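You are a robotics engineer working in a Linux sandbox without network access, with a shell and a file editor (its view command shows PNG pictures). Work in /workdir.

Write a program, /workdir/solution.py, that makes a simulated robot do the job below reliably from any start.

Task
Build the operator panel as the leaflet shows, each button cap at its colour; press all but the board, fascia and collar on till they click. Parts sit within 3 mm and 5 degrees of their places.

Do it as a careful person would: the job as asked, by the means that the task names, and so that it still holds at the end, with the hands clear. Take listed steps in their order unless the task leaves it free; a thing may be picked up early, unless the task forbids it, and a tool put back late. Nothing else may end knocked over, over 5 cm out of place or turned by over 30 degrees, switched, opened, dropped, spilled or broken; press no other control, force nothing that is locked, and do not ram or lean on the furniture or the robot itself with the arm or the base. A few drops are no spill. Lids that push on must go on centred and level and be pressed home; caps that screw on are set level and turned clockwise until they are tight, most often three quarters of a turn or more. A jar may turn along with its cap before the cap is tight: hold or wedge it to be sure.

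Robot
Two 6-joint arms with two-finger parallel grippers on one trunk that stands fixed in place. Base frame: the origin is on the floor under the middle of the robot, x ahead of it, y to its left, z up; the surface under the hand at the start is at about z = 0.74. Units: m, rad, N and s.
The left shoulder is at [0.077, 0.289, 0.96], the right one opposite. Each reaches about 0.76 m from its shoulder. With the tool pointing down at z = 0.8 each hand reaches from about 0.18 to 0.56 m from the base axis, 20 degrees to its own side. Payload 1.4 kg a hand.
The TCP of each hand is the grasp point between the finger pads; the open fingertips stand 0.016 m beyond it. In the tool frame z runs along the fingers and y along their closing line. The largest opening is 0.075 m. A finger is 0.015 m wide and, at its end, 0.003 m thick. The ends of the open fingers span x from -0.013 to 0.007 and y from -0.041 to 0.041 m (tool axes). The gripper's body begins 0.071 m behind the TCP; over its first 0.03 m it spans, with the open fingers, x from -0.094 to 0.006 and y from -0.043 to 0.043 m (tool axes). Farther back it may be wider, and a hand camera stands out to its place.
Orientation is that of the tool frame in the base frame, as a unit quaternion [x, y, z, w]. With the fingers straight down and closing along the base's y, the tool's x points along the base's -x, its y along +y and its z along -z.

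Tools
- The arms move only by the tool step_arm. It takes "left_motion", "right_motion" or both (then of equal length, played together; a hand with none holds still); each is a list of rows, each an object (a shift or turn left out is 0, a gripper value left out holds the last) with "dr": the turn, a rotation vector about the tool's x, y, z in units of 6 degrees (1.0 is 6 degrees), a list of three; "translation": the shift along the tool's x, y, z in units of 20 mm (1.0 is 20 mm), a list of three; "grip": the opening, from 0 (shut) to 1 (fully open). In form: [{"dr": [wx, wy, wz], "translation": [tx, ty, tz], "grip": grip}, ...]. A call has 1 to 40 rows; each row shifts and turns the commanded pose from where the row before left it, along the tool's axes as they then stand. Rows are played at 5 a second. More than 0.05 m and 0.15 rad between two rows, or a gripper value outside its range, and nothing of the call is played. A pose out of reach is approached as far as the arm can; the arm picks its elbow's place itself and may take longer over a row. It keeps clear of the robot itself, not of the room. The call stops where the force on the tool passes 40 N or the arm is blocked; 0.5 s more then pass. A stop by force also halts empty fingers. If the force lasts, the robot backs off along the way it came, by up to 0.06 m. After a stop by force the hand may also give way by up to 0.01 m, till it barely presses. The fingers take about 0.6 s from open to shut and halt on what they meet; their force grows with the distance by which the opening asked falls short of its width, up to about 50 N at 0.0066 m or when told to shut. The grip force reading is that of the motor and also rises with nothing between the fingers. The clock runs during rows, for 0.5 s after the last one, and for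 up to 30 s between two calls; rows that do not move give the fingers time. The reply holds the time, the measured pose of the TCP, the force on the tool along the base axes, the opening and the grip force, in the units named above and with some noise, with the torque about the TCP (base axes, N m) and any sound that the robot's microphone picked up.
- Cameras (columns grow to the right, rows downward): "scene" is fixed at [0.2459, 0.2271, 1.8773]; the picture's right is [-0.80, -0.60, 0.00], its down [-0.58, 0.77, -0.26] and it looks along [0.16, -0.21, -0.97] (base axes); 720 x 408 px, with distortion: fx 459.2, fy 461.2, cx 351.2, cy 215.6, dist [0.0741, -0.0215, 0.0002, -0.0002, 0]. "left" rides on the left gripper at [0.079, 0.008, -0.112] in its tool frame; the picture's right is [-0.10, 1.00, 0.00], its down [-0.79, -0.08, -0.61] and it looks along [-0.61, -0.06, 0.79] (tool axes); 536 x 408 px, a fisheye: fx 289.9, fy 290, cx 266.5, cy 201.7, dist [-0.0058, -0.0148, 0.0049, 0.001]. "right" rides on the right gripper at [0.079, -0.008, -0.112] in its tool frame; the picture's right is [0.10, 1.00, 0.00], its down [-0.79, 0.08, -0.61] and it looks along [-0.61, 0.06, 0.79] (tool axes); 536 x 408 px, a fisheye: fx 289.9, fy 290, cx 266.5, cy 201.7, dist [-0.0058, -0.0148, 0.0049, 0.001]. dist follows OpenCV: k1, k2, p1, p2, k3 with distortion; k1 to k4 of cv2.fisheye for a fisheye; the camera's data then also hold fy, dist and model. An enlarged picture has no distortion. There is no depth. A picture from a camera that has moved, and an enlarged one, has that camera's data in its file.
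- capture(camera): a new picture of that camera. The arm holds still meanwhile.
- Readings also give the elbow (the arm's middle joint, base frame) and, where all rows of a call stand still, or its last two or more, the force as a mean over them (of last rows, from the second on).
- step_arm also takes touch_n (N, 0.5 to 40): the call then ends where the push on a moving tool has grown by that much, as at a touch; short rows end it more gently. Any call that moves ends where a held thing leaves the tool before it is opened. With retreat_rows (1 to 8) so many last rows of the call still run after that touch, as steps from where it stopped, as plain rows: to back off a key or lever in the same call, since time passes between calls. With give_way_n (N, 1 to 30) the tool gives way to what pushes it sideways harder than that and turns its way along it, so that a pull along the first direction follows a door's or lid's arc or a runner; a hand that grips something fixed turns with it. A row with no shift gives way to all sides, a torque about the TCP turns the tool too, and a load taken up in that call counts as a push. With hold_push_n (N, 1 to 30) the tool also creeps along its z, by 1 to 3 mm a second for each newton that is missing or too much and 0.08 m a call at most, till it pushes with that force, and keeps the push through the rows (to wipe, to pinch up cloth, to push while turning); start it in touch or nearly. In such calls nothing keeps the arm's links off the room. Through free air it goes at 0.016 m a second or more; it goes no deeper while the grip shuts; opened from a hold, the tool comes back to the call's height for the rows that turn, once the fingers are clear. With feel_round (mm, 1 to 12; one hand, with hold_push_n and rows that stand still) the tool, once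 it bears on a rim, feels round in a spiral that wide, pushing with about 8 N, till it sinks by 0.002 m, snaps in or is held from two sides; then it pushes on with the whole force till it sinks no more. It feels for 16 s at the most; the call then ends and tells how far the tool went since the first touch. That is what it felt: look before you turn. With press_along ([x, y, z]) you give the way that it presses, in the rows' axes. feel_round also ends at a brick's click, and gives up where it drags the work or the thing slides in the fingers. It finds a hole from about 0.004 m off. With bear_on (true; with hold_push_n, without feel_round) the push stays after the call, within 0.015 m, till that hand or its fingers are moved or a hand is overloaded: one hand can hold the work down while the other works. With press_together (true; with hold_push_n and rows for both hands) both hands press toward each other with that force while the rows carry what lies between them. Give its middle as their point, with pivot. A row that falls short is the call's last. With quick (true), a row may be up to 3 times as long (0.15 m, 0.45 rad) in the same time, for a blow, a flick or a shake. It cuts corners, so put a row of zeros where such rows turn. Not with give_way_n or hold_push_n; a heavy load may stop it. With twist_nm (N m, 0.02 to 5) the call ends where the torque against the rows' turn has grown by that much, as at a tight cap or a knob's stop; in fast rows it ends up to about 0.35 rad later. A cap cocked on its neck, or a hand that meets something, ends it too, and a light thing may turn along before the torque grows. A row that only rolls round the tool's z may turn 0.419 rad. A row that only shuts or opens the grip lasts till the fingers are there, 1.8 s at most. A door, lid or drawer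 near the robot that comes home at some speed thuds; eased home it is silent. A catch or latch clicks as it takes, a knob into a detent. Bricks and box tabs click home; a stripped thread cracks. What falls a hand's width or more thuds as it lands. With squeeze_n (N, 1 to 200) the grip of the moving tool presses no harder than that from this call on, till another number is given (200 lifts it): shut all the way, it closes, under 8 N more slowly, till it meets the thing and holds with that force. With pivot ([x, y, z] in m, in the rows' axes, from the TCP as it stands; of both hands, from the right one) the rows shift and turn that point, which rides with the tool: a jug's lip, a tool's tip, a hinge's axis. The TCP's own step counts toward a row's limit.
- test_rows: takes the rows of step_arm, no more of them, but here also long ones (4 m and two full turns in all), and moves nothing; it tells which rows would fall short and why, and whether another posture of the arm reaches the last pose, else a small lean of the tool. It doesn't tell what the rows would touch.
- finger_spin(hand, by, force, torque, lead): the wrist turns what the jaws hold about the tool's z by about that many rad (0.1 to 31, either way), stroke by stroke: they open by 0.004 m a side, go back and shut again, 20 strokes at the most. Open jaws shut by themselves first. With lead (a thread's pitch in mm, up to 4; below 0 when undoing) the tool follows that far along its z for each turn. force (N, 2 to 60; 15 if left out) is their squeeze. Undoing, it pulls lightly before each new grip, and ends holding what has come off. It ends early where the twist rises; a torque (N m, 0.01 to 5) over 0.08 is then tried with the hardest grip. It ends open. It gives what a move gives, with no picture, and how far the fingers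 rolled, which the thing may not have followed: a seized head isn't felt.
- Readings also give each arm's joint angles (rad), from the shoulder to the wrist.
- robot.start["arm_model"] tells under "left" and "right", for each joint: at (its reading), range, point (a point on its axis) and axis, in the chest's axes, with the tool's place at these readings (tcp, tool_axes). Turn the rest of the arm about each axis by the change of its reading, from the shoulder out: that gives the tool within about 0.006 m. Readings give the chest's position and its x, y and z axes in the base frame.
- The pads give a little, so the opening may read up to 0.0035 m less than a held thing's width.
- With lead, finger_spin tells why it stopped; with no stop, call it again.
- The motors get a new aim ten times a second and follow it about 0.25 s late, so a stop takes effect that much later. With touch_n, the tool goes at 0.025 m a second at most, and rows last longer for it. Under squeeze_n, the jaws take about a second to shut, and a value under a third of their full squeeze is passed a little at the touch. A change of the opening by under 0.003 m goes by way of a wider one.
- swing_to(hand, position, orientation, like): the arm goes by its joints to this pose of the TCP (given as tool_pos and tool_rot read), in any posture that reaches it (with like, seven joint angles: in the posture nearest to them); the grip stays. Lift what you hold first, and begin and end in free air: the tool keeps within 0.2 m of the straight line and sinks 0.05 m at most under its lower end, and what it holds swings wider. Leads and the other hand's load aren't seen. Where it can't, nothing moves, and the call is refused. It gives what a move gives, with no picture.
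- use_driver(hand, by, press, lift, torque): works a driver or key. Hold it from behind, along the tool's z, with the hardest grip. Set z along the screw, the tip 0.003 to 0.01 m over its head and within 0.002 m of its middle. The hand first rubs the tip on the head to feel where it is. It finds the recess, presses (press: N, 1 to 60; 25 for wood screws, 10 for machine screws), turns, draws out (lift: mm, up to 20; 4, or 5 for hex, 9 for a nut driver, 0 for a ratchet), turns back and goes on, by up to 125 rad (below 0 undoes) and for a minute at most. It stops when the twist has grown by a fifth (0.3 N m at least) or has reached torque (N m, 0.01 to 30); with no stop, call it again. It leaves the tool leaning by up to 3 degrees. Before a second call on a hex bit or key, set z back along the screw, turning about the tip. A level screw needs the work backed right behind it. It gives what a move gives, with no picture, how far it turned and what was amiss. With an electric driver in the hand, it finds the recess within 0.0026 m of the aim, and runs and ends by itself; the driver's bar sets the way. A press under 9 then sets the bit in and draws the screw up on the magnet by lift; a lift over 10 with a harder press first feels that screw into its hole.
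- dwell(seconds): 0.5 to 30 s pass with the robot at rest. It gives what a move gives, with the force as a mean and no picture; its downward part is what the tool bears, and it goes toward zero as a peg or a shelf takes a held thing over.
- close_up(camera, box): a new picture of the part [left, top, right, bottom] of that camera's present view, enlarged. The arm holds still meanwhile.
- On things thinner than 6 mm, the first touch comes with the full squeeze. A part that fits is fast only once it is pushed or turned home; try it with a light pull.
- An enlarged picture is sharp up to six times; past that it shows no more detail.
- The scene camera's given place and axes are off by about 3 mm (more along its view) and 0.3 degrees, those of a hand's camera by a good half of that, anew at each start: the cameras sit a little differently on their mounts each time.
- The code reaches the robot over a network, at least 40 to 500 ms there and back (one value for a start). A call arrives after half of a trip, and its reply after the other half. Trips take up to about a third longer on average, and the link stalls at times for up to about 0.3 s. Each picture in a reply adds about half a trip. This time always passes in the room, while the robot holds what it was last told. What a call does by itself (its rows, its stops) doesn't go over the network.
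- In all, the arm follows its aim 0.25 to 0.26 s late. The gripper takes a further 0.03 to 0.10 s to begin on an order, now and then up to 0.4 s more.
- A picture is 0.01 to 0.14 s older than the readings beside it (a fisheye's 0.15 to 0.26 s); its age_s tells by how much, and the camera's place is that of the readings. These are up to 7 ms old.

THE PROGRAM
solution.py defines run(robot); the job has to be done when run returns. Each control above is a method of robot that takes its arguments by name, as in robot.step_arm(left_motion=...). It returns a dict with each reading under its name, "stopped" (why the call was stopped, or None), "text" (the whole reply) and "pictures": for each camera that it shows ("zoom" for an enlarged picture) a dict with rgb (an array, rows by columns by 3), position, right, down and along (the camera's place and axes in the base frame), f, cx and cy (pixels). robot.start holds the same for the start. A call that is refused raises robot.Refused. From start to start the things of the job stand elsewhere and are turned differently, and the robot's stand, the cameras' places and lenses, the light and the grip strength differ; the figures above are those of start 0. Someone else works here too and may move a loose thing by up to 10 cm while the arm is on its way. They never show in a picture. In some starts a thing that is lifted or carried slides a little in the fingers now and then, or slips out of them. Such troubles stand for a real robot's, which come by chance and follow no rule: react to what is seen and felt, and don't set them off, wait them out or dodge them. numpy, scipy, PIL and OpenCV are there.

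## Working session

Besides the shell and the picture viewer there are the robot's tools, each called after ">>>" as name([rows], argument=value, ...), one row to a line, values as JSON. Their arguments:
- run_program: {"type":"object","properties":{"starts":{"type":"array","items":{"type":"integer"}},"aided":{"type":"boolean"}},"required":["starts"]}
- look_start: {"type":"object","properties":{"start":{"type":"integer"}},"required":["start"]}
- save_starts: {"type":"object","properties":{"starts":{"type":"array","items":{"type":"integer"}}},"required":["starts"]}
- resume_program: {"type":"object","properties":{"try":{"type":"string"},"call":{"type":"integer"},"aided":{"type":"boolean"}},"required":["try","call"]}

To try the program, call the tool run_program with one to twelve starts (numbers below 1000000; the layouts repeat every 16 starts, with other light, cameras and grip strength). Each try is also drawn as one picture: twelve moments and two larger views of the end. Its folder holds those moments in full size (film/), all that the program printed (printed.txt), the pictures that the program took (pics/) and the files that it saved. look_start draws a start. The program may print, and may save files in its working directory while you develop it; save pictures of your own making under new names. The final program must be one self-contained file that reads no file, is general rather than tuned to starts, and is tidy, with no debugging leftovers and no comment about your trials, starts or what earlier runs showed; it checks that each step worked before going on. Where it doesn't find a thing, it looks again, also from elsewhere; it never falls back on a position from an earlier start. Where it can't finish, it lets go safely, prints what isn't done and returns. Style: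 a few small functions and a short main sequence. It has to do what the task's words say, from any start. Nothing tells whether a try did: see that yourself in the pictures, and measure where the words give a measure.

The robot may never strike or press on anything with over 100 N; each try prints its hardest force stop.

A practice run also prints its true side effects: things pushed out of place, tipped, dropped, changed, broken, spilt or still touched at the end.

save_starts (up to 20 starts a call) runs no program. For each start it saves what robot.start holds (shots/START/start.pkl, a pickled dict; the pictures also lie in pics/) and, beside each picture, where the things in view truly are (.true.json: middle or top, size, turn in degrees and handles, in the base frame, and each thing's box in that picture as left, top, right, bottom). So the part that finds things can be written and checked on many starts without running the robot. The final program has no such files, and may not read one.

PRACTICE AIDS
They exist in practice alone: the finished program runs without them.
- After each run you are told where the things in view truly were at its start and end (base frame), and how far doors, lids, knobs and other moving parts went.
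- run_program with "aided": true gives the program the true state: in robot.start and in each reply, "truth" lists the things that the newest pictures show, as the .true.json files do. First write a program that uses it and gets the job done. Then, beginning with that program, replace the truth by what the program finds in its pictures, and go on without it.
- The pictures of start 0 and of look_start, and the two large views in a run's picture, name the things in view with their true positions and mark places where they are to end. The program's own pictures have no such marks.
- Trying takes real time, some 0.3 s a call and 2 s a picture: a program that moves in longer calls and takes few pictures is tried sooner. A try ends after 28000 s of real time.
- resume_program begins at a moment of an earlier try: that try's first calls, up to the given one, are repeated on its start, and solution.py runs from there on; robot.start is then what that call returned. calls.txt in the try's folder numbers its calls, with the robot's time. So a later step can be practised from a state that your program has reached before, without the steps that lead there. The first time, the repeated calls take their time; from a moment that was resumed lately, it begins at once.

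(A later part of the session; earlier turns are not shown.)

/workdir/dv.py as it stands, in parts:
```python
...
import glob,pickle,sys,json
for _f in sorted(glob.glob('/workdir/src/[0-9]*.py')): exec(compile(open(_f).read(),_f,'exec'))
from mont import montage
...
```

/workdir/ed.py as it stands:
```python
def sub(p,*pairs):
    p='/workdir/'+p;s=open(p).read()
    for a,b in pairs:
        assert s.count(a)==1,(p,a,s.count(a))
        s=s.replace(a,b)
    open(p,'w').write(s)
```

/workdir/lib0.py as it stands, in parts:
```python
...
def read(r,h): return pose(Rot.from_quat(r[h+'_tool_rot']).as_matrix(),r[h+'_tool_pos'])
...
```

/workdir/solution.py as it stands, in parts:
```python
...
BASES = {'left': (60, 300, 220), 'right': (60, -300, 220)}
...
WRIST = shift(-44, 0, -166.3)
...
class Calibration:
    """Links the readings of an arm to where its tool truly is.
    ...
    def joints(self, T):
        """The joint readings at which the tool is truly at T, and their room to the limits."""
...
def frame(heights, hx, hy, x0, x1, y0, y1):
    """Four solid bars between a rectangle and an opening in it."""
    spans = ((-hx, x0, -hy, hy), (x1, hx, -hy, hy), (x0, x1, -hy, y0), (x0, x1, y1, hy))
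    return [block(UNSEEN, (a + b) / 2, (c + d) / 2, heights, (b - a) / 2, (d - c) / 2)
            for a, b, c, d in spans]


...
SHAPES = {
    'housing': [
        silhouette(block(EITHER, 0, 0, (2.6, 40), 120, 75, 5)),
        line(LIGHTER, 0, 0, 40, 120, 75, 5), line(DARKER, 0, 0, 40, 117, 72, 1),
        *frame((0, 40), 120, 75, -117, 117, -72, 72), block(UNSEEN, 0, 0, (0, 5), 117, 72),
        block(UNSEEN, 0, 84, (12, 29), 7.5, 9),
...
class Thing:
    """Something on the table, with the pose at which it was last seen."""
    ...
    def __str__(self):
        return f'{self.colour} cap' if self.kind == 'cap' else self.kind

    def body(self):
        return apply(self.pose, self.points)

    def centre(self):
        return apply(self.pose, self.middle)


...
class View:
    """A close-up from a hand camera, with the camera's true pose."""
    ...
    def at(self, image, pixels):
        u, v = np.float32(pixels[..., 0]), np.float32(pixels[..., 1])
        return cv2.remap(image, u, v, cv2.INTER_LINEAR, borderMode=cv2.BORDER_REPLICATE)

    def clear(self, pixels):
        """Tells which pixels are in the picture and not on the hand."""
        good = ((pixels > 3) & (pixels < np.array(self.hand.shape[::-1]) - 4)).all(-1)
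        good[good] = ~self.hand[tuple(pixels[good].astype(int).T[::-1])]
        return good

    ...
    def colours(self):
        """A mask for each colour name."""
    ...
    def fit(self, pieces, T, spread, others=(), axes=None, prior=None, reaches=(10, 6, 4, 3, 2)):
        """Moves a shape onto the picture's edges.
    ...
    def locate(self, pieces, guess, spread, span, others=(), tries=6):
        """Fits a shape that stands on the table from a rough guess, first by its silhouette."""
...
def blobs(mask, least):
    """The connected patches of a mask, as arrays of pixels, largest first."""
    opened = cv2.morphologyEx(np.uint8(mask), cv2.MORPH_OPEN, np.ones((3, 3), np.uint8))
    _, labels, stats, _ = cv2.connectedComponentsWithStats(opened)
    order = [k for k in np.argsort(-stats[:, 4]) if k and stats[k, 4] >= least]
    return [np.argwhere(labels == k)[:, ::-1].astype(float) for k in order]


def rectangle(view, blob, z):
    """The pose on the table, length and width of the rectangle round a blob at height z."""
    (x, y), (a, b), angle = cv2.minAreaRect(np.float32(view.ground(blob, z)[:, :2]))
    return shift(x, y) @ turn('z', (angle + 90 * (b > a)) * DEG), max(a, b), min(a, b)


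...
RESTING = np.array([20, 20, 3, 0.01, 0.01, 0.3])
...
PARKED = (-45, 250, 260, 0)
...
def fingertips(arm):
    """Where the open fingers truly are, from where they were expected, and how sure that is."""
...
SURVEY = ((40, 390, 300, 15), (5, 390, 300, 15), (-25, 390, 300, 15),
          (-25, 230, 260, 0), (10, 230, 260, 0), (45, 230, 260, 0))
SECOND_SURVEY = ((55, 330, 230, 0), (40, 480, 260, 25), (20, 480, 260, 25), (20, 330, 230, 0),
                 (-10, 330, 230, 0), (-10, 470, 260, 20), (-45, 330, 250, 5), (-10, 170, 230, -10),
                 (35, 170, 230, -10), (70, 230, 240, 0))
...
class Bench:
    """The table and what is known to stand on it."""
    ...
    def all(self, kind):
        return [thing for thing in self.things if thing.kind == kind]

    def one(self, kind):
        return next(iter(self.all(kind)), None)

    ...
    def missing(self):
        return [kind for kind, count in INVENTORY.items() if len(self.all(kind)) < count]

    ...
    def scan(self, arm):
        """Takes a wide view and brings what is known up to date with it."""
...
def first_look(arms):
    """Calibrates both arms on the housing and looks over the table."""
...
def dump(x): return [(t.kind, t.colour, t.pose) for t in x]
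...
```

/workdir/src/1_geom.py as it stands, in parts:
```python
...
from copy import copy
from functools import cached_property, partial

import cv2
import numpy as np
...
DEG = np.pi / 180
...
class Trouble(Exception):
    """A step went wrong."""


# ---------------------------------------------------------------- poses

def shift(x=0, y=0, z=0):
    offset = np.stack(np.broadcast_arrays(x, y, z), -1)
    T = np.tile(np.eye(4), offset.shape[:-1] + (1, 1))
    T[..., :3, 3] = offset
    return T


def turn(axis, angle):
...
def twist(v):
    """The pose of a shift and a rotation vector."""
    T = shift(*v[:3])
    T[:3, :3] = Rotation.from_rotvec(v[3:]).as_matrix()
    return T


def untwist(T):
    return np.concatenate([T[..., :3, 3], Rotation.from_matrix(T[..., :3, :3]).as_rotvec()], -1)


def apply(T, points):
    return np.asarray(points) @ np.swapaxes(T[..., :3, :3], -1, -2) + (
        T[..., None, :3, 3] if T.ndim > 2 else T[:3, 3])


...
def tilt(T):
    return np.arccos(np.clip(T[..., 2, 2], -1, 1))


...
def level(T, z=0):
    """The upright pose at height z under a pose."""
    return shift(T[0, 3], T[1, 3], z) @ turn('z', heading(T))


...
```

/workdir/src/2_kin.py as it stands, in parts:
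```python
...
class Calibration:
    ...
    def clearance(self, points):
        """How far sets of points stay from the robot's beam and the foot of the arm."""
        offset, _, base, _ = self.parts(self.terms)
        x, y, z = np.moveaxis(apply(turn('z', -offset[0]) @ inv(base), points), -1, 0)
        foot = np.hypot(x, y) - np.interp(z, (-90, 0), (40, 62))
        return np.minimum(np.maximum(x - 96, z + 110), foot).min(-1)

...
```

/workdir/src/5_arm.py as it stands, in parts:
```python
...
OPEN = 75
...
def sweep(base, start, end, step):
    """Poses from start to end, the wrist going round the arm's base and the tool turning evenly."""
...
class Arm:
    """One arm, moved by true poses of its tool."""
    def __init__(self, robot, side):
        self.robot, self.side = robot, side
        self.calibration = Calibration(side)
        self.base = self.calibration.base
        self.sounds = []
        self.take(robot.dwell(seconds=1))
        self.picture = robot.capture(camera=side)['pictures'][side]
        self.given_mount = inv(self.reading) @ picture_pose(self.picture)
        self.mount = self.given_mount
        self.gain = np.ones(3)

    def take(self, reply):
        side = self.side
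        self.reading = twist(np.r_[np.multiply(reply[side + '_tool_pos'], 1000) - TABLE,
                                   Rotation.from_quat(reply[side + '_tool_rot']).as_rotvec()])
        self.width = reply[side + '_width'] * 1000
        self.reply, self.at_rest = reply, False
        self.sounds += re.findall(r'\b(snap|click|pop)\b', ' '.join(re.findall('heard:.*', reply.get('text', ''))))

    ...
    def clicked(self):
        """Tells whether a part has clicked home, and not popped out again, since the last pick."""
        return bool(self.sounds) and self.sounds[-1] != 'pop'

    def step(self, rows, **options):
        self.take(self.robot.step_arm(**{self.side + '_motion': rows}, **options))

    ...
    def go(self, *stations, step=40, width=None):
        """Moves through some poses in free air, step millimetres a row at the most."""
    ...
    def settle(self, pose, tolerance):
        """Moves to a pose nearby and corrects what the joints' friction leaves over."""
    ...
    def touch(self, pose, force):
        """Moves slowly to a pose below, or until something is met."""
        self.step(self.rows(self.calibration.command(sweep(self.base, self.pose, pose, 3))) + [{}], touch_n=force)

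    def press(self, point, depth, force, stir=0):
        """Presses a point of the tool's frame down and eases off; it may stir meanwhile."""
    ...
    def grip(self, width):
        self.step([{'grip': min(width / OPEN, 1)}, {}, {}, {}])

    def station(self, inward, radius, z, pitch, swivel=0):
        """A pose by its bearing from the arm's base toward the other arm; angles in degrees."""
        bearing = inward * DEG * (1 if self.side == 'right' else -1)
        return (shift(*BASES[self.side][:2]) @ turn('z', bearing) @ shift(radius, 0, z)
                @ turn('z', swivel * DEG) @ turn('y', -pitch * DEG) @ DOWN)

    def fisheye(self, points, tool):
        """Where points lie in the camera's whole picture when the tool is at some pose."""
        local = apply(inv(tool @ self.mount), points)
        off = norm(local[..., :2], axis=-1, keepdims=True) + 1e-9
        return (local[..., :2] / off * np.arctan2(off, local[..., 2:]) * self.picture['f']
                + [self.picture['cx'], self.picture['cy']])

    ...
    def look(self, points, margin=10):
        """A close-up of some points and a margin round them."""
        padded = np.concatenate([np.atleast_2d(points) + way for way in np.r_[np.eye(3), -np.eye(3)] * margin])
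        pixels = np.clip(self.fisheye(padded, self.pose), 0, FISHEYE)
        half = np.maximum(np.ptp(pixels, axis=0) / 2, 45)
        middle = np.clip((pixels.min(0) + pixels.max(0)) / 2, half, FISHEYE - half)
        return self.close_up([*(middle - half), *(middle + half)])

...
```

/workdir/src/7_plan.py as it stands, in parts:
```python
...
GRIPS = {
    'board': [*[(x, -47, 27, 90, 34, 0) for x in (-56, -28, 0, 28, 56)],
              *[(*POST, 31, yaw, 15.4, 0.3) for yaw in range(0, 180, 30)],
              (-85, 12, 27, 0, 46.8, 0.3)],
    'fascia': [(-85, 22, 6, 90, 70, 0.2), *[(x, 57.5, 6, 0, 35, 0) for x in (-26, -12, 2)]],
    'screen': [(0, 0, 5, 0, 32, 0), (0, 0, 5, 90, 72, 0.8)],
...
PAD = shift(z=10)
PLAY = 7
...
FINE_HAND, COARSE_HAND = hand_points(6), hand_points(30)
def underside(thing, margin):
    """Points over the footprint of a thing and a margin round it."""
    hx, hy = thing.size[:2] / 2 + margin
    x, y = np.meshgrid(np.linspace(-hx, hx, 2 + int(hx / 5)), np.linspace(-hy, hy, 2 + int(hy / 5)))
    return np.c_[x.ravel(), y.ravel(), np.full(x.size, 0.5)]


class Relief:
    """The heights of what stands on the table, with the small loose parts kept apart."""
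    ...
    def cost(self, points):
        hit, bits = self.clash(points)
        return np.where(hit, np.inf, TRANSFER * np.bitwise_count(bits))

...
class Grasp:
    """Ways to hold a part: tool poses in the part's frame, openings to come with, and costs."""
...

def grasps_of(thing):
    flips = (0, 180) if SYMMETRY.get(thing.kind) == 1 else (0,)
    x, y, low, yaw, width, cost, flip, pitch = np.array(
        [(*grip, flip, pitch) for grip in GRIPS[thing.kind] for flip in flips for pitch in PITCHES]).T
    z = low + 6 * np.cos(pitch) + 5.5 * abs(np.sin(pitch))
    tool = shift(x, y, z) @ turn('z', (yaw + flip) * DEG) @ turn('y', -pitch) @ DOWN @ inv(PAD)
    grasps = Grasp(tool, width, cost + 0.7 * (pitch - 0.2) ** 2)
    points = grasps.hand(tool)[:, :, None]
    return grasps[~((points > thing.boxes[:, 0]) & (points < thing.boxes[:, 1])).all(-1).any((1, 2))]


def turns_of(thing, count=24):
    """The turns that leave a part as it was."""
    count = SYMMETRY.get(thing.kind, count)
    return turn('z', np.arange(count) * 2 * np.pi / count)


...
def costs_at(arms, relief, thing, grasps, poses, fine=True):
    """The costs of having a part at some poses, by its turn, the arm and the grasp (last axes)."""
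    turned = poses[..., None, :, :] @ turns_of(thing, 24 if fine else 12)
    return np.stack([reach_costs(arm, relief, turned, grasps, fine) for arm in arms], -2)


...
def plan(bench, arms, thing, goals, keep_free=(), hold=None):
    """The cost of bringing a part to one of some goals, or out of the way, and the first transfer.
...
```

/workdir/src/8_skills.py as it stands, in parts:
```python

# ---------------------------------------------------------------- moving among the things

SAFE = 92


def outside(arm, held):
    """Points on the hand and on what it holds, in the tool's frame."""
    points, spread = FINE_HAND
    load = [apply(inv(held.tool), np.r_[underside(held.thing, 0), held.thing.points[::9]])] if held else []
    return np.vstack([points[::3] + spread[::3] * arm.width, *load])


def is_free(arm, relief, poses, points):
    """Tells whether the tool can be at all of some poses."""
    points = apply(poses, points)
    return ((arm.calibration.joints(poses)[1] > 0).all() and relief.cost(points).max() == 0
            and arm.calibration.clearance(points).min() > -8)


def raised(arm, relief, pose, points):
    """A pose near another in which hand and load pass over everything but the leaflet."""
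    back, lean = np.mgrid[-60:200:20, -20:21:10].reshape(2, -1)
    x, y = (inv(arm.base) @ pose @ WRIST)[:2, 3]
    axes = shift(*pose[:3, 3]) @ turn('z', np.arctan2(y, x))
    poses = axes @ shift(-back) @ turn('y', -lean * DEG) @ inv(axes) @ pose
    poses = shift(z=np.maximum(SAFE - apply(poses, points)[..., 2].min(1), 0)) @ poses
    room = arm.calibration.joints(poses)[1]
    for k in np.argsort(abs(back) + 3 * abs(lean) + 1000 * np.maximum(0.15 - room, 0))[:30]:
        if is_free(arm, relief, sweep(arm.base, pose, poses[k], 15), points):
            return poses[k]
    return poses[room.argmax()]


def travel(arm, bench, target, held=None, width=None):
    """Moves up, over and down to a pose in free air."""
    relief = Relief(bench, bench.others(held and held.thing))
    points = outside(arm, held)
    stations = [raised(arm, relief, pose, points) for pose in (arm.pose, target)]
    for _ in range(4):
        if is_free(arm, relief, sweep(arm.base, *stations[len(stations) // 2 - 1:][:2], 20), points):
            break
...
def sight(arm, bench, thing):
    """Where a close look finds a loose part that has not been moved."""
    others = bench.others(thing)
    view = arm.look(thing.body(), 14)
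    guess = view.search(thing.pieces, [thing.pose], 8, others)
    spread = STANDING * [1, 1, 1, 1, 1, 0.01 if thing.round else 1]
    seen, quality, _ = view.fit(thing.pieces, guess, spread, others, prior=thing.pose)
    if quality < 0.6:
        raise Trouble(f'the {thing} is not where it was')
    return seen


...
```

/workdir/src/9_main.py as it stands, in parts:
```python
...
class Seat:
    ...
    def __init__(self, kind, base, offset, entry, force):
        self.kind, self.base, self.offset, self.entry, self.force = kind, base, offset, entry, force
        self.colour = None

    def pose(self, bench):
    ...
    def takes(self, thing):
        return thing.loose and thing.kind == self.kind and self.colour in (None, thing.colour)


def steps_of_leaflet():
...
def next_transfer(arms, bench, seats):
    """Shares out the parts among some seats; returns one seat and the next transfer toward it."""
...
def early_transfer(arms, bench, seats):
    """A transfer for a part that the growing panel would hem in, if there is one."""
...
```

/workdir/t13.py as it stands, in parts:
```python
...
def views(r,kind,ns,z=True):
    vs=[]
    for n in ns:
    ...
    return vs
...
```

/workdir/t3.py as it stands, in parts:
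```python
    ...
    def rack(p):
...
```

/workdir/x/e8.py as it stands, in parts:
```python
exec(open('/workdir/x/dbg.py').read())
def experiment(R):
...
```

```bash
cd /workdir && python - <<'EOF'
from ed import sub
sub('src/7_plan.py',
('''def grasps_of(thing):
    flips''','''def presses_of(thing):
    """Grips that set the fingertips on top of a part, on its frame if it has one."""
    spans = [(0, 0)] if thing.round else [(0, thing.size[1] - 9), (90, min(thing.size[0] - 9, 73))]
    return [(0, 0, thing.size[2] + 1, yaw, span - PLAY, 0) for yaw, span in spans]


def grasps_of(thing, grips=None):
    flips'''),
("for grip in GRIPS[thing.kind] for","for grip in grips or GRIPS[thing.kind] for"))
sub('src/5_arm.py',("        self.sounds = []\n","        self.sounds, self.hold, self.other = [], None, None\n"))
open('src/8_skills.py','w').write('''

# ---------------------------------------------------------------- moving among the things

SAFE = 92


def outside(arm, width):
    """Points on the hand and on what it holds, in the tool's frame."""
    points, spread = FINE_HAND
    hold = arm.hold
    load = [apply(inv(hold.tool), np.r_[underside(hold.thing, 0), hold.thing.points[::9]])] if hold else []
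    return np.vstack([points[::3] + spread[::3] * max(arm.width, width or 0), *load])


def is_free(arm, relief, poses, points):
    """Tells whether the tool can be at all of some poses."""
    points = apply(poses, points)
    return ((arm.calibration.joints(poses)[1] > 0).all() and relief.cost(points).max() == 0
            and arm.calibration.clearance(points).min() > -8)


def raised(arm, relief, pose, points):
    """A pose near another in which hand and load pass over everything but the leaflet."""
    back, lean = np.mgrid[-60:200:20, -20:21:10].reshape(2, -1)
    x, y = (inv(arm.base) @ pose @ WRIST)[:2, 3]
    axes = shift(*pose[:3, 3]) @ turn('z', np.arctan2(y, x))
    poses = axes @ shift(-back) @ turn('y', -lean * DEG) @ inv(axes) @ pose
    poses = shift(z=np.maximum(SAFE - apply(poses, points)[..., 2].min(1), 0)) @ poses
    order = np.argsort(abs(back) + 3 * abs(lean) + 1000 * np.maximum(0.15 - arm.calibration.joints(poses)[1], 0))
    free = (k for k in order[:30] if is_free(arm, relief, sweep(arm.base, pose, poses[k], 15), points))
    return poses[next(free, order[0])]


def ways_between(arm, start, end):
    """Detours from one raised pose to another: none at first, then ever nearer in or farther out."""
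    for back in (0, 40, -40, 80, -80, 120, 160):
        ways = [(arm.base - pose @ WRIST)[:2, 3] for pose in (start, end)]
        yield [shift(*way / norm(way) * back, abs(back) / 4) @ pose for way, pose in zip(ways, (start, end))]


def pass_over(arm, bench, target, width=None):
    """Moves up, over and down to a pose in free air."""
    relief = Relief(bench, bench.others(arm.hold and arm.hold.thing))
    points = outside(arm, width)
    start, end = (raised(arm, relief, pose, points) for pose in (arm.pose, target))
    free = (way for way in ways_between(arm, start, end) if is_free(arm, relief, sweep(arm.base, *way, 20), points))
    arm.go(start, *next(free, ()), end, target, step=25 if arm.hold else 35, width=width)


def park(arm, bench):
    parking = arm.station(*PARKED)
    if norm((arm.pose - parking)[:3, 3]) > 40:
        pass_over(arm, bench, parking)


def travel(arm, bench, target, width=None):
    park(arm.other, bench)
    pass_over(arm, bench, target, width)


def lookouts(arms, bench, point):
    """Brings a hand to one lookout after another, first those that show a point best."""
    def distance(lookout):
        arm, pose = lookout
        return norm(arm.fisheye(point, pose) - (268, 150)) + norm((pose @ arm.mount)[:3, 3] - point)

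    for arm, pose in sorted(((arm, arm.station(*station)) for arm in arms for station in SURVEY + SECOND_SURVEY),
                            key=distance):
        travel(arm, bench, pose, OPEN)
        yield arm


def search(arms, bench, point):
    """Looks over the table, first round a point, until nothing is missing."""
    if bench.missing():
        for arm in lookouts(arms, bench, point):
            bench.scan(arm)
            if not bench.missing():
                break


# ---------------------------------------------------------------- picking and placing

STANDING = np.array([10, 10, 0.5, 0.003, 0.003, 0.1])
GRIPPED = np.array([0.7, 0.5, 0.5, 0.01, 0.02, 0.01])
SLID = np.array([6, 0.7, 6, 0.02, 0.25, 0.02])
SHIFTED = np.array([3, 3, 1, 0.003, 0.003, 0.01])
SEATED = np.array([2, 2, 4, 0.03, 0.03, 0.03])


class Hold:
    """A part in the hand; tool is the tool's pose in the part's frame."""

    def __init__(self, thing, tool, width):
        self.thing, self.tool, self.width = thing, tool, width

    def grasp(self):
        return Grasp(self.tool[None], np.array([self.width]), np.zeros(1))


def sight(arm, bench, thing):
    """Where a close look finds a loose part that has not been moved."""
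    others = bench.others(thing)
    view = arm.look(thing.body(), 14)
    guess = view.search(thing.pieces, [thing.pose], 8, others)
    spread = STANDING * [1, 1, 1, 1, 1, 0.01 if thing.round else 1]
    seen, quality, _ = view.fit(thing.pieces, guess, spread, others, prior=thing.pose)
    if quality < 0.6:
        raise Lost(f'the {thing} is not where it was', thing)
    return seen


def pick(bench, move):
    arm, thing, grasp = move.arm, move.thing, move.grasp
    thing.pose = move.start
    above = max(thing.body()[:, 2].max() + 4 - apply(thing.pose @ grasp.tool, [0, 0, 16])[2], 12)
    travel(arm, bench, shift(z=above + 20) @ thing.pose @ grasp.tool, grasp.opening)
    thing.pose = sight(arm, bench, thing)
    arm.settle(shift(z=above) @ thing.pose @ grasp.tool, 1)
    thing.pose = sight(arm, bench, thing)
    arm.settle(thing.pose @ grasp.tool, 1)
    arm.grip(0)
    if not -4.5 < arm.width - grasp.width < 1.5:
        let_go(arm, grasp.width)
        raise Lost(f'the {thing} was not gripped', thing)
    arm.sounds.clear()
    miss = untwist(inv(thing.pose @ grasp.tool @ PAD) @ arm.pose @ PAD) * [1, 0, 1, 0, 1, 0]
    arm.hold = Hold(thing, grasp.tool @ PAD @ twist(miss) @ inv(PAD), arm.width)
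    arm.go(shift(z=30) @ arm.pose, step=8)


def let_go(arm, width):
    arm.hold = None
    arm.grip(width + PLAY)
    arm.go(shift(z=40) @ arm.pose, step=8)


def check_hold(view, bench, hold):
    """Measures how the part sits in the fingers, which it may have slid in."""
    thing = hold.thing
    others, pad, expected = bench.others(thing), view.tool @ PAD, view.tool @ inv(hold.tool)
    seen, quality, _ = view.fit(thing.pieces, expected, GRIPPED, others, axes=pad)
    if quality < 0.8:
        ways = np.mgrid[-1:2, -1:2].reshape(2, -1).T
        guesses = [pad @ shift(z=4 * way) @ turn('y', 0.15 * lean) @ inv(pad) @ expected for way, lean in ways]
        guess = view.search(thing.pieces, guesses, 8, others)
        slid, better, _ = view.fit(thing.pieces, guess, SLID, others, axes=pad, prior=expected)
        if better > quality + 0.1:
            seen, quality = slid, better
    if quality < 0.4:
        raise Trouble(f'the {thing} is not seen in the hand')
    thing.pose, hold.tool = seen, inv(seen) @ view.tool


def joined(things):
    """The pieces of some things, in the frame of the first."""
    return [(apply(inv(things[0].pose) @ thing.pose, points), shade, solid)
            for thing in things for points, shade, solid in thing.pieces]


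def move_along(things, pose):
    """Gives the first of some things a new pose, and the others with it."""
    change = level(pose) @ inv(things[0].pose)
    for thing in things:
        thing.pose = change @ thing.pose


def find_shift(view, landmarks, point, others):
    """How some things that belong together lie shifted from where they were, seen near a point.

    Their poses take up the level part of that shift.
    """
    home, pieces = landmarks[0].pose, joined(landmarks)
    seen, quality, _ = view.fit(pieces, view.search(pieces, [home], 8, others), SHIFTED, others,
                                axes=shift(*point), prior=home)
    if quality < 0.5:
        raise Trouble(f'the {landmarks[0].kind} is not where it was')
    move_along(landmarks, seen)
    return seen @ inv(home)


def line_up(arm, bench, pose, landmarks, entry):
    """Brings the held part just over a pose among some landmarks; returns that pose as it is seen."""
    hold, thing = arm.hold, arm.hold.thing
    high = max(entry + 20, 42 * (thing.kind == 'board'))
    travel(arm, bench, shift(z=high) @ pose @ hold.tool)
    view = arm.look(np.r_[apply(pose, thing.points), apply(arm.pose @ inv(hold.tool), thing.points)], 35)
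    check_hold(view, bench, hold)
    if landmarks:
        pose = find_shift(view, landmarks, pose[:3, 3], [thing]) @ pose
    arm.go(shift(z=entry + 10) @ pose @ hold.tool, step=8)
    arm.settle(shift(z=entry + 3) @ pose @ hold.tool, 0.6 if landmarks else 2)
    return pose


def height_over(arm, pose):
    return (arm.pose @ inv(arm.hold.tool) - pose)[2, 3]


def click_in(arm, pose, force):
    """Presses the held part into a pose until it clicks. Tells if it got there."""
    arm.touch(shift(z=4) @ pose @ arm.hold.tool, 3)
    for push, stir in ((force, 0), (3, 4), (force + 5, 0), (force + 10, 0)):
        height = height_over(arm, pose)
        if not arm.clicked() and (height > 4 or not stir):
            arm.press(inv(arm.hold.tool)[:3, 3], np.clip(height + 1, 0, 8), push, stir)
    return arm.clicked() or height_over(arm, pose) < 2.5


def set_down(arm, pose):
    """Lowers the held part into a pose, stirring it if it catches. Tells if it got there."""
    arm.touch(shift(z=-5) @ pose @ arm.hold.tool, 3)
    for push, stir in ((1, 0), (2, 4), (3, 6)):
        if height_over(arm, pose) > 2.5:
            arm.press(PAD[:3, 3], min(height_over(arm, pose) + 1, 8), push, stir)
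            arm.touch(shift(z=-5 - height_over(arm, pose)) @ arm.pose, 3)
    return height_over(arm, pose) < 2.5


def place(arm, bench, pose, landmarks=(), entry=0, force=0):
    """Puts the held part into a pose among some landmarks and lets it go."""
    hold, anchor = arm.hold, landmarks[0] if landmarks else bench.one('rack')
    offset = inv(anchor.pose) @ pose
    for _ in range(3):
        seen = line_up(arm, bench, anchor.pose @ offset, landmarks, entry)
        if click_in(arm, seen, force) if force else set_down(arm, seen):
            hold.thing.pose = anchor.pose @ offset
            return let_go(arm, hold.width)
        arm.go(shift(z=entry + 10) @ seen @ hold.tool, step=8)
    raise Trouble(f'the {hold.thing} did not go into its place')


def put_aside(bench, move):
    """Stands the held part on the table, or a rivet in the rack."""
    place(move.arm, bench, move.end, *(([bench.one('rack')], 15) if move.thing.kind == 'rivet' else ()))


def thumb(arms, bench, thing, force):
    """Presses a part home from above with the fingertips. Returns the arm that did it."""
    presses = grasps_of(thing, presses_of(thing))
    costs = costs_at(arms, Relief(bench, bench.others(thing)), thing, presses, thing.pose) + presses.cost
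    if costs.min() == np.inf:
        raise Trouble(f'the {thing} cannot be pressed')
    n, a, k = np.unravel_index(costs.argmin(), costs.shape)
    arm, tool = arms[a], turns_of(thing)[n] @ presses.tool[k]
    travel(arm, bench, shift(z=25) @ thing.pose @ tool, presses.opening[k])
    arm.sounds.clear()
    offset = inv(bench.one('housing').pose) @ thing.pose
    pose = find_shift(arm.look(thing.body(), 35), bench.panel(), thing.centre(), [thing]) @ thing.pose
    thing.pose = bench.one('housing').pose @ offset
    arm.settle(shift(z=9) @ pose @ tool, 1)
    arm.touch(shift(z=-4) @ pose @ tool, 2)
    for push in (force, force + 6, force + 12):
        if not arm.clicked():
            arm.press(inv(tool)[:3, 3] + inv(tool)[:3, 2] * thing.size[2], 3, push)
    arm.go(shift(z=35) @ arm.pose, step=8)
    return arm


def inspect(arm, bench, thing):
    """Looks whether a part that was let go on the panel sits in its place."""
    view = arm.look(thing.body(), 30)
    panel, others = bench.panel(), bench.others(thing)
    offset = inv(panel[0].pose) @ thing.pose
    expected = find_shift(view, panel + [thing], thing.pose[:3, 3], []) @ thing.pose
    seen, quality, _ = view.fit(thing.pieces, expected, SEATED, others)
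    error = inv(expected) @ seen
    thing.pose = panel[0].pose @ offset
    if quality < 0.5 or norm(error[:2, 3]) > 2.5 or abs(apply(error, underside(thing, 0))[:, 2] - 0.5).max() > 3:
        thing.pose = thing.pose @ error
        raise Trouble(f'the {thing} does not sit in its place')
''')
sub('src/8_skills.py',('''    offset = inv(panel[0].pose) @ thing.pose
    expected = find_shift(view, panel + [thing], thing.pose[:3, 3], []) @ thing.pose
''','''    before = thing.pose
    expected = find_shift(view, panel + [thing], before[:3, 3], []) @ before
'''),('''    thing.pose = panel[0].pose @ offset
    if quality''','''    if quality'''))
sub('src/1_geom.py',('''    """A step went wrong."""
''','''    """A step went wrong."""


class Lost(Trouble):
    """A part is not where it was thought to be."""

    def __init__(self, message, thing):
        super().__init__(message)
        self.thing = thing
'''))
s=open('src/9_main.py').read()
s=s.replace("        self.colour = None\n","        self.colour, self.done = None, False\n\n    def __str__(self):\n        return f'{self.colour} cap' if self.colour else self.kind\n")
s+='''

def read_colours(arms, bench, seats):
    """Gives each cap's seat the colour of the bar under it on the fascia."""
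    names = [cap.colour for cap in bench.all('cap')]
    bars = [[(seat.offset[0] + x, -68.6, 13) for x in range(-7, 8)] for seat in seats]
    fascia = bench.one('fascia')
    for arm in lookouts(arms, bench, apply(fascia.pose, [0, -68, 13])):
        view = arm.look(fascia.body(), 5)
        seen, quality, _ = view.fit(fascia.pieces, view.search(fascia.pieces, [fascia.pose], 8), SHIFTED)
        pixels = view.pixels(apply(seen, bars))
        masks = dict(view.colours, blue=view.colours['blue'] | view.colours['bench'])
        shares = np.array([view.at(np.float32(masks[name]), pixels).mean(1) for name in names])
        caps, places = linear_sum_assignment(shares, maximize=True)
        if quality > 0.5 and len(caps) == len(seats) and shares[caps, places].min() > 0.5:
            for cap, k in zip(caps, places):
                seats[k].colour = names[cap]
            return
    raise Trouble('the colours on the fascia could not be matched with the caps')


def fit_part(arms, bench, move, seat):
    """Puts the held part into its seat and makes sure that it is home."""
    arm, thing = move.arm, move.thing
    leaning = tilt(move.end) > 0.01
    place(arm, bench, move.end, bench.panel(), seat.entry, 0 if leaning else seat.force)
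    thing.pose = level(thing.pose) @ inv(level(move.end)) @ move.end if False else thing.pose
    if seat.force and not arm.clicked():
        thing.pose = seat.pose(bench)
        arm = thumb(arms, bench, thing, seat.force)
    if not (seat.force and arm.clicked()):
        inspect(arm, bench, thing)
    thing.loose, seat.done = False, True


def find_panel(arms, bench):
    """Looks where the housing and what is on it stand now."""
    panel = bench.panel()
    for arm in islice(lookouts(arms, bench, panel[0].centre()), 6):
        view = arm.look(panel[0].body(), 100)
        patches = [rectangle(view, blob, 20) for blob in blobs(~view.colours['bench'] & ~view.hand, 2000)]
        guesses = [T @ turn('z', np.pi * (T[0, 1] < 0)) for T, length, width in patches if 200 < length < 360]
        for guess in [panel[0].pose, *guesses]:
            seen, quality, _ = view.locate(joined(panel), guess, RESTING, 40, tries=3)
            if quality > 0.6:
                return move_along(panel, seen)
    raise Trouble('the housing was not found again')


def free_hands(arms, bench):
    """Stands a part that is still held in a free place, and forgets one that has slipped out."""
    for arm in arms:
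        hold = arm.hold
        if hold and arm.still_holds():
            _, move = plan(bench, [arm], hold.thing, None, hold=hold)
            if not move:
                raise Trouble(f'there is no free place for the {hold.thing}')
            put_aside(bench, move)
        elif hold:
            arm.hold = None
            bench.things.remove(hold.thing)


def recover(arms, bench, trouble):
    """After a trouble, empties the hands and brings what is known of the table up to date."""
    point = max(arms, key=lambda arm: norm((arm.pose - arm.station(*PARKED))[:3, 3])).pose[:3, 3] * [1, 1, 0]
    free_hands(arms, bench)
    if isinstance(trouble, Lost):
        bench.things.remove(trouble.thing)
    else:
        find_panel(arms, bench)
    search(arms, bench, point)


def persist(arms, bench, work):
    """Does a piece of work, and tries it again after a trouble."""
    trouble = None
    for _ in range(5):
        try:
            if trouble:
                recover(arms, bench, trouble)
            return work()
        except Trouble as error:
            trouble = error
            print(f'{error}; looking again')
    raise trouble


def make_room(arms, bench, seats):
    """Fetches the parts that the growing panel would hem in."""
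    for _ in range(12):
        move = early_transfer(arms, bench, seats)
        if not move:
            break
        pick(bench, move)
        put_aside(bench, move)


def fill_seat(arms, bench, seats):
    """Fills one of the open seats of a step, by as many transfers as that takes."""
    if seats[0].kind == 'cap' and not seats[0].colour:
        read_colours(arms, bench, seats)
    for _ in range(12):
        seat, move = next_transfer(arms, bench, [seat for seat in seats if not seat.done])
        pick(bench, move)
        if move.final:
            return fit_part(arms, bench, move, seat)
        put_aside(bench, move)
    raise Trouble(f'no {seats[0].kind} got to its place')


def run(robot):
    arms, bench = [Arm(robot, side) for side in BASES], None
    arms[0].other, arms[1].other = arms[::-1]
    steps = steps_of_leaflet()
    seats = sum(steps, [])
    try:
        bench = first_look(arms)
        search(arms, bench, bench.one('housing').centre())
        persist(arms, bench, partial(make_room, arms, bench, seats))
        for step in steps:
            for _ in step:
                persist(arms, bench, partial(fill_seat, arms, bench, step))
    except (Trouble, robot.Refused) as error:
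        print(f'Stopped: {error}')
    if bench:
        for arm in arms:
            park(arm, bench)
    left = [str(seat) for seat in seats if not seat.done]
    print('Not fitted: ' + ', '.join(left) if left else 'The panel is built.')
'''
s=s.replace("    thing.pose = level(thing.pose) @ inv(level(move.end)) @ move.end if False else thing.pose\n","")
open('src/9_main.py','w').write(s)
sub('src/1_geom.py',("import cached_property, partial\n","import cached_property, partial\nfrom itertools import islice\n"))
sub('src/5_arm.py',('''    def step(self''','''    def still_holds(self):
        self.take(self.robot.dwell(seconds=0.5))
        return self.width > self.hold.width - 4

    def step(self'''))
EOF
cat > hooks.py <<'EOF'

# ==== development hooks (never part of the final program)
import pickle, time, sys, traceback
np.set_printoptions(precision=2, suppress=True, linewidth=190)
LOG = open('log.txt', 'w', buffering=1)
def log(*a): print(*a, file=LOG)
class Rec:
    def __init__(s, robot):
        s._r = robot; s.start = robot.start; s.Refused = robot.Refused; s.n = 0; s.t0 = time.time(); s.views = []; s.fits = []; s.calls = []; s.tag = ''; s.last = robot.start; s.wait = 0; s.more = {}
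    def __getattr__(s, name):
        def call(**k):
            t = time.time(); r = getattr(s._r, name)(**k); s.wait += time.time() - t; s.n += 1; s.last = r
            s.calls.append((s.n, name, k, {a: b for a, b in r.items() if a != 'pictures'}))
            extra = said(r) if name in ('step_arm', 'dwell') else ''
            if extra and not extra.startswith('heard: snap'): log('   !', s.n, extra[:200])
            return r
        return call
    def save(s):
        pickle.dump(dict(views=s.views, fits=s.fits, calls=s.calls, start=s.start, **s.more), open('rec.pkl', 'wb'))
REC = None
_close_up = Arm.close_up
def _cu(self, box):
    v = _close_up(self, box); v.n = REC.n
    REC.views.append(dict(n=REC.n, side=self.side, f=v.f, cx=v.c[0], cy=v.c[1], camera=v.camera, tool=v.tool, width=self.width, reading=self.reading, tag=REC.tag, gain=self.gain, caller=sys._getframe(1).f_code.co_name + '<' + sys._getframe(2).f_code.co_name))
    return v
Arm.close_up = _cu
_fit = View.fit
def _f(self, pieces, T, spread, others=(), **k):
    out = _fit(self, pieces, T, spread, others, **k)
    kind = next((a for a, b in SHAPES.items() if b is pieces), None)
    REC.fits.append(dict(n=getattr(self, 'n', -1), kind=kind, pieces=None if kind else [(np.float32(a), b, c) for a, b, c in pieces], T0=T, spread=spread, others=[(o.kind, o.pose) for o in others], k=k, T=out[0], q=out[1], cov=out[2], caller=sys._getframe(1).f_code.co_name))
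    return out
View.fit = _f
real_run = run
def run(robot):
    global REC
    REC = Rec(robot)
    try: experiment(REC)
    except Exception: traceback.print_exc(file=sys.stdout, limit=-4)
    REC.save(); print('calls', REC.n, 'real %.0f wait %.0f' % (time.time() - REC.t0, REC.wait))
def plain(arms, bench, **extra):
    return pickle.dumps(dict(arms=[dict({k: v for k, v in a.__dict__.items() if k not in ('robot', 'calibration', 'picture', 'reply', 'other', 'hold')}, picture={k: v for k, v in a.picture.items() if k != 'rgb'}, terms=a.calibration.terms, sights=a.calibration.sights) for a in arms],
        things=[{k: v for k, v in t.__dict__.items() if k not in ('pieces', 'solids', 'points', 'boxes', 'size', 'middle')} for t in bench.things], bench={k: v for k, v in bench.__dict__.items() if k not in ('things', 'stands', 'votes')}, extra=extra))
def snap(arms, bench, label='', **extra):
    REC.more.setdefault('snaps', {})[REC.n] = plain(arms, bench, **extra); log('@%d %s' % (REC.n, label))
def unplain(R, data):
    d = pickle.loads(data); arms = []
    for s in d['arms']:
        a = Arm.__new__(Arm); a.calibration = Calibration(s['side']); a.calibration.terms = s.pop('terms'); a.calibration.sights = s.pop('sights'); a.__dict__.update(s); a.robot = R; a.hold = None; a.at_rest = False; arms.append(a)
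    arms[0].other, arms[1].other = arms[::-1]
    things = []
    for s in d['things']:
        t = Thing(s['kind'], s['pose'], s['colour']); t.__dict__.update(s); things.append(t)
    bench = Bench(things[0]); bench.__dict__.update(d['bench']); bench.things = things
    bench.votes = -50 * norm((bench.stands - bench.one('leaflet').pose)[:, :3] * [200, 200, 0, 1], axis=(1, 2))
    return arms, bench, d['extra']
def restore(R, run, n):
    R.n = n
    return unplain(R, pickle.load(open('/workdir/runs/%s/rec.pkl' % run, 'rb'))['snaps'][n])
def tw(T): return untwist(T) * [1, 1, 1, 57.3, 57.3, 57.3]
def said(reply): return ' | '.join(l for l in reply['text'].split('\n') if l and not l.startswith(('left_', 'right_', 'chest', 't:', 'left joints', 'right joints')))
EOF
cat > x/dbg.py <<'EOF'
def wrapf(name,after=None,before=None):
    f=globals()[name]
    def g(*a,**k):
        pre=before(*a,**k) if before else None
        r=f(*a,**k)
        if after: after(r,pre,*a,**k)
        return r
    globals()[name]=g
f1=lambda v:' '.join('%.1f'%x for x in v)
lastq=lambda:'%d q%.2f'%(REC.fits[-1]['n'],REC.fits[-1]['q'])
CUR={}
def pitch_of(m): return np.arccos(-(m.start@m.grasp.tool)[2,2])/DEG
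wrapf('sight',lambda r,p,arm,b,t:log('  sight',lastq(),f1(tw(inv(t.pose)@r)[[0,1,2,5]])))
def _pk(b,m): CUR.clear();log('=====',REC.n,m.thing,m.arm.side[0],'p%.0f w%.0f'%(pitch_of(m),m.grasp.width),m.start[:2,3].round(),'->',m.end[:2,3].round(),'FINAL' if m.final else 'aside')
wrapf('pick',lambda r,p,b,m:log('  picked w%.1f'%m.arm.hold.width,f1(tw(inv(m.grasp.tool@PAD)@m.arm.hold.tool@PAD)[[0,2,4]])),_pk)
wrapf('check_hold',lambda r,p,v,b,h:log('  hold',lastq(),f1(tw(inv(PAD)@inv(h.tool)@p@PAD))),lambda v,b,h:h.tool.copy())
wrapf('find_shift',lambda r,p,v,l,pt,o:log('  shift',lastq(),f1(apply(r,pt)-pt),'|',f1(tw(r)[3:])))
def _lu(r,p,arm,*a): CUR.update(h=arm.hold,pose=r);log('  lined',rel(arm))
wrapf('line_up',_lu)
def rel(arm): return f1(tw(inv(shift(*CUR['pose'][:3,3]))@arm.pose@inv(CUR['h'].tool)@inv(CUR['pose'])@shift(*CUR['pose'][:3,3])))
def wrapm(name):
    f=getattr(Arm,name)
    def g(s,*a,**k):
        f(s,*a,**k)
        log('   ',REC.n,name,f1(a[1:]),':',rel(s) if CUR and s.hold else '','F',f1(s.reply[s.side+'_wrist_force']),'SNAP' if s.clicked() else '')
    setattr(Arm,name,g)
wrapm('touch');wrapm('press')
wrapf('thumb',before=lambda *a:log('  THUMB'))
wrapf('inspect',lambda r,p,*a:log('  inspect',lastq(),f1(tw(inv(REC.fits[-1]['T0'])@REC.fits[-1]['T']))))
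wrapf('recover',before=lambda arms,b,t:log('  RECOVER',REC.n,t))
wrapf('read_colours',lambda r,p,a,b,s:log('  colours',REC.n,*[x.colour for x in s]))
SEATS=steps_of_leaflet();steps_of_leaflet=lambda:SEATS
def _sn(r,p,arms,bench,*a): snap(arms,bench,'',seats=[(s.done,s.colour) for s in sum(SEATS,[])])
wrapf('make_room',_sn);wrapf('fill_seat',_sn)
wrapf('first_look',lambda r,p,arms:snap(arms,r,'surveyed'))
def go_on(R,run,n,count=99):
    arms,bench,x=restore(R,run,n);seats=sum(SEATS,[])
    for s,(d,c) in zip(seats,x.get('seats',())): s.done,s.colour=d,c
    if 'seats' not in x: search(arms,bench,bench.one('housing').centre());persist(arms,bench,partial(make_room,arms,bench,seats))
    for step in SEATS:
        while count and not all(s.done for s in step): persist(arms,bench,partial(fill_seat,arms,bench,step));count-=1
EOF
cat > x/full.py <<'EOF'
exec(open('/workdir/x/dbg.py').read())
def experiment(R): real_run(R)
EOF
cat > build.py <<'EOF'
import sys,glob
src=''.join(open(f).read() for f in sorted(glob.glob('/workdir/src/[0-9]*.py')))
if len(sys.argv)>1:
    src+=open('/workdir/hooks.py').read()+open('/workdir/x/dbg.py').read()
    src+=open(sys.argv[1]).read().replace("exec(open('/workdir/x/dbg.py').read())",'') if sys.argv[1].endswith('.py') else 'def experiment(R): go_on(R,%r,%s)\n'%(sys.argv[1],','.join(sys.argv[2:]))
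open('/workdir/solution.py','w').write(src.rstrip()+'\n');compile(src,'s','exec');print(src.count('\n'),'lines')
EOF
python build.py x/full.py; python -m pyflakes solution.py 2>&1 | head; python t5.py 1 13
```

```text
1780 lines
python3.13: No module named pyflakes
1 20 13s board:l! p10 w34 | screen:l! p5 w32 | fascia:l! p45 w70 | window:l! p5 w48
13 25 16s board:l! p40 w34 | screen:l! p30 w72 | fascia:[cap] [knob] r(632,-132,-0) p45 w35 l(608,444,-0) p50 w35 l! p25 w70 | window:l! p25 w48 t15 | cap:r(488,12,30) p20 w18
```

```bash
cd /workdir && ls && wc -l src/*.py
```

```text
build.py
dv.py
ed.py
fit0.py
geo.pkl
geo.py
hooks.py
lib0.py
mksnap.py
mont.py
old
pics
plans.sh
rect.py
runs
sh.py
shots
solution.py
src
start0
t1.py
t10.py
t11.py
t12.py
t13.py
t14.py
t15.py
t16.py
t17.py
t18.py
t19.py
t2.py
t20.py
t3.py
t4.py
t5.py
t6.py
t7.py
t8.py
t9.py
topv.py
v
x
   93 src/1_geom.py
  107 src/2_kin.py
  126 src/3_shapes.py
  237 src/4_vision.py
  147 src/5_arm.py
  255 src/6_survey.py
  228 src/7_plan.py
  271 src/8_skills.py
  212 src/9_main.py
 1676 total
```

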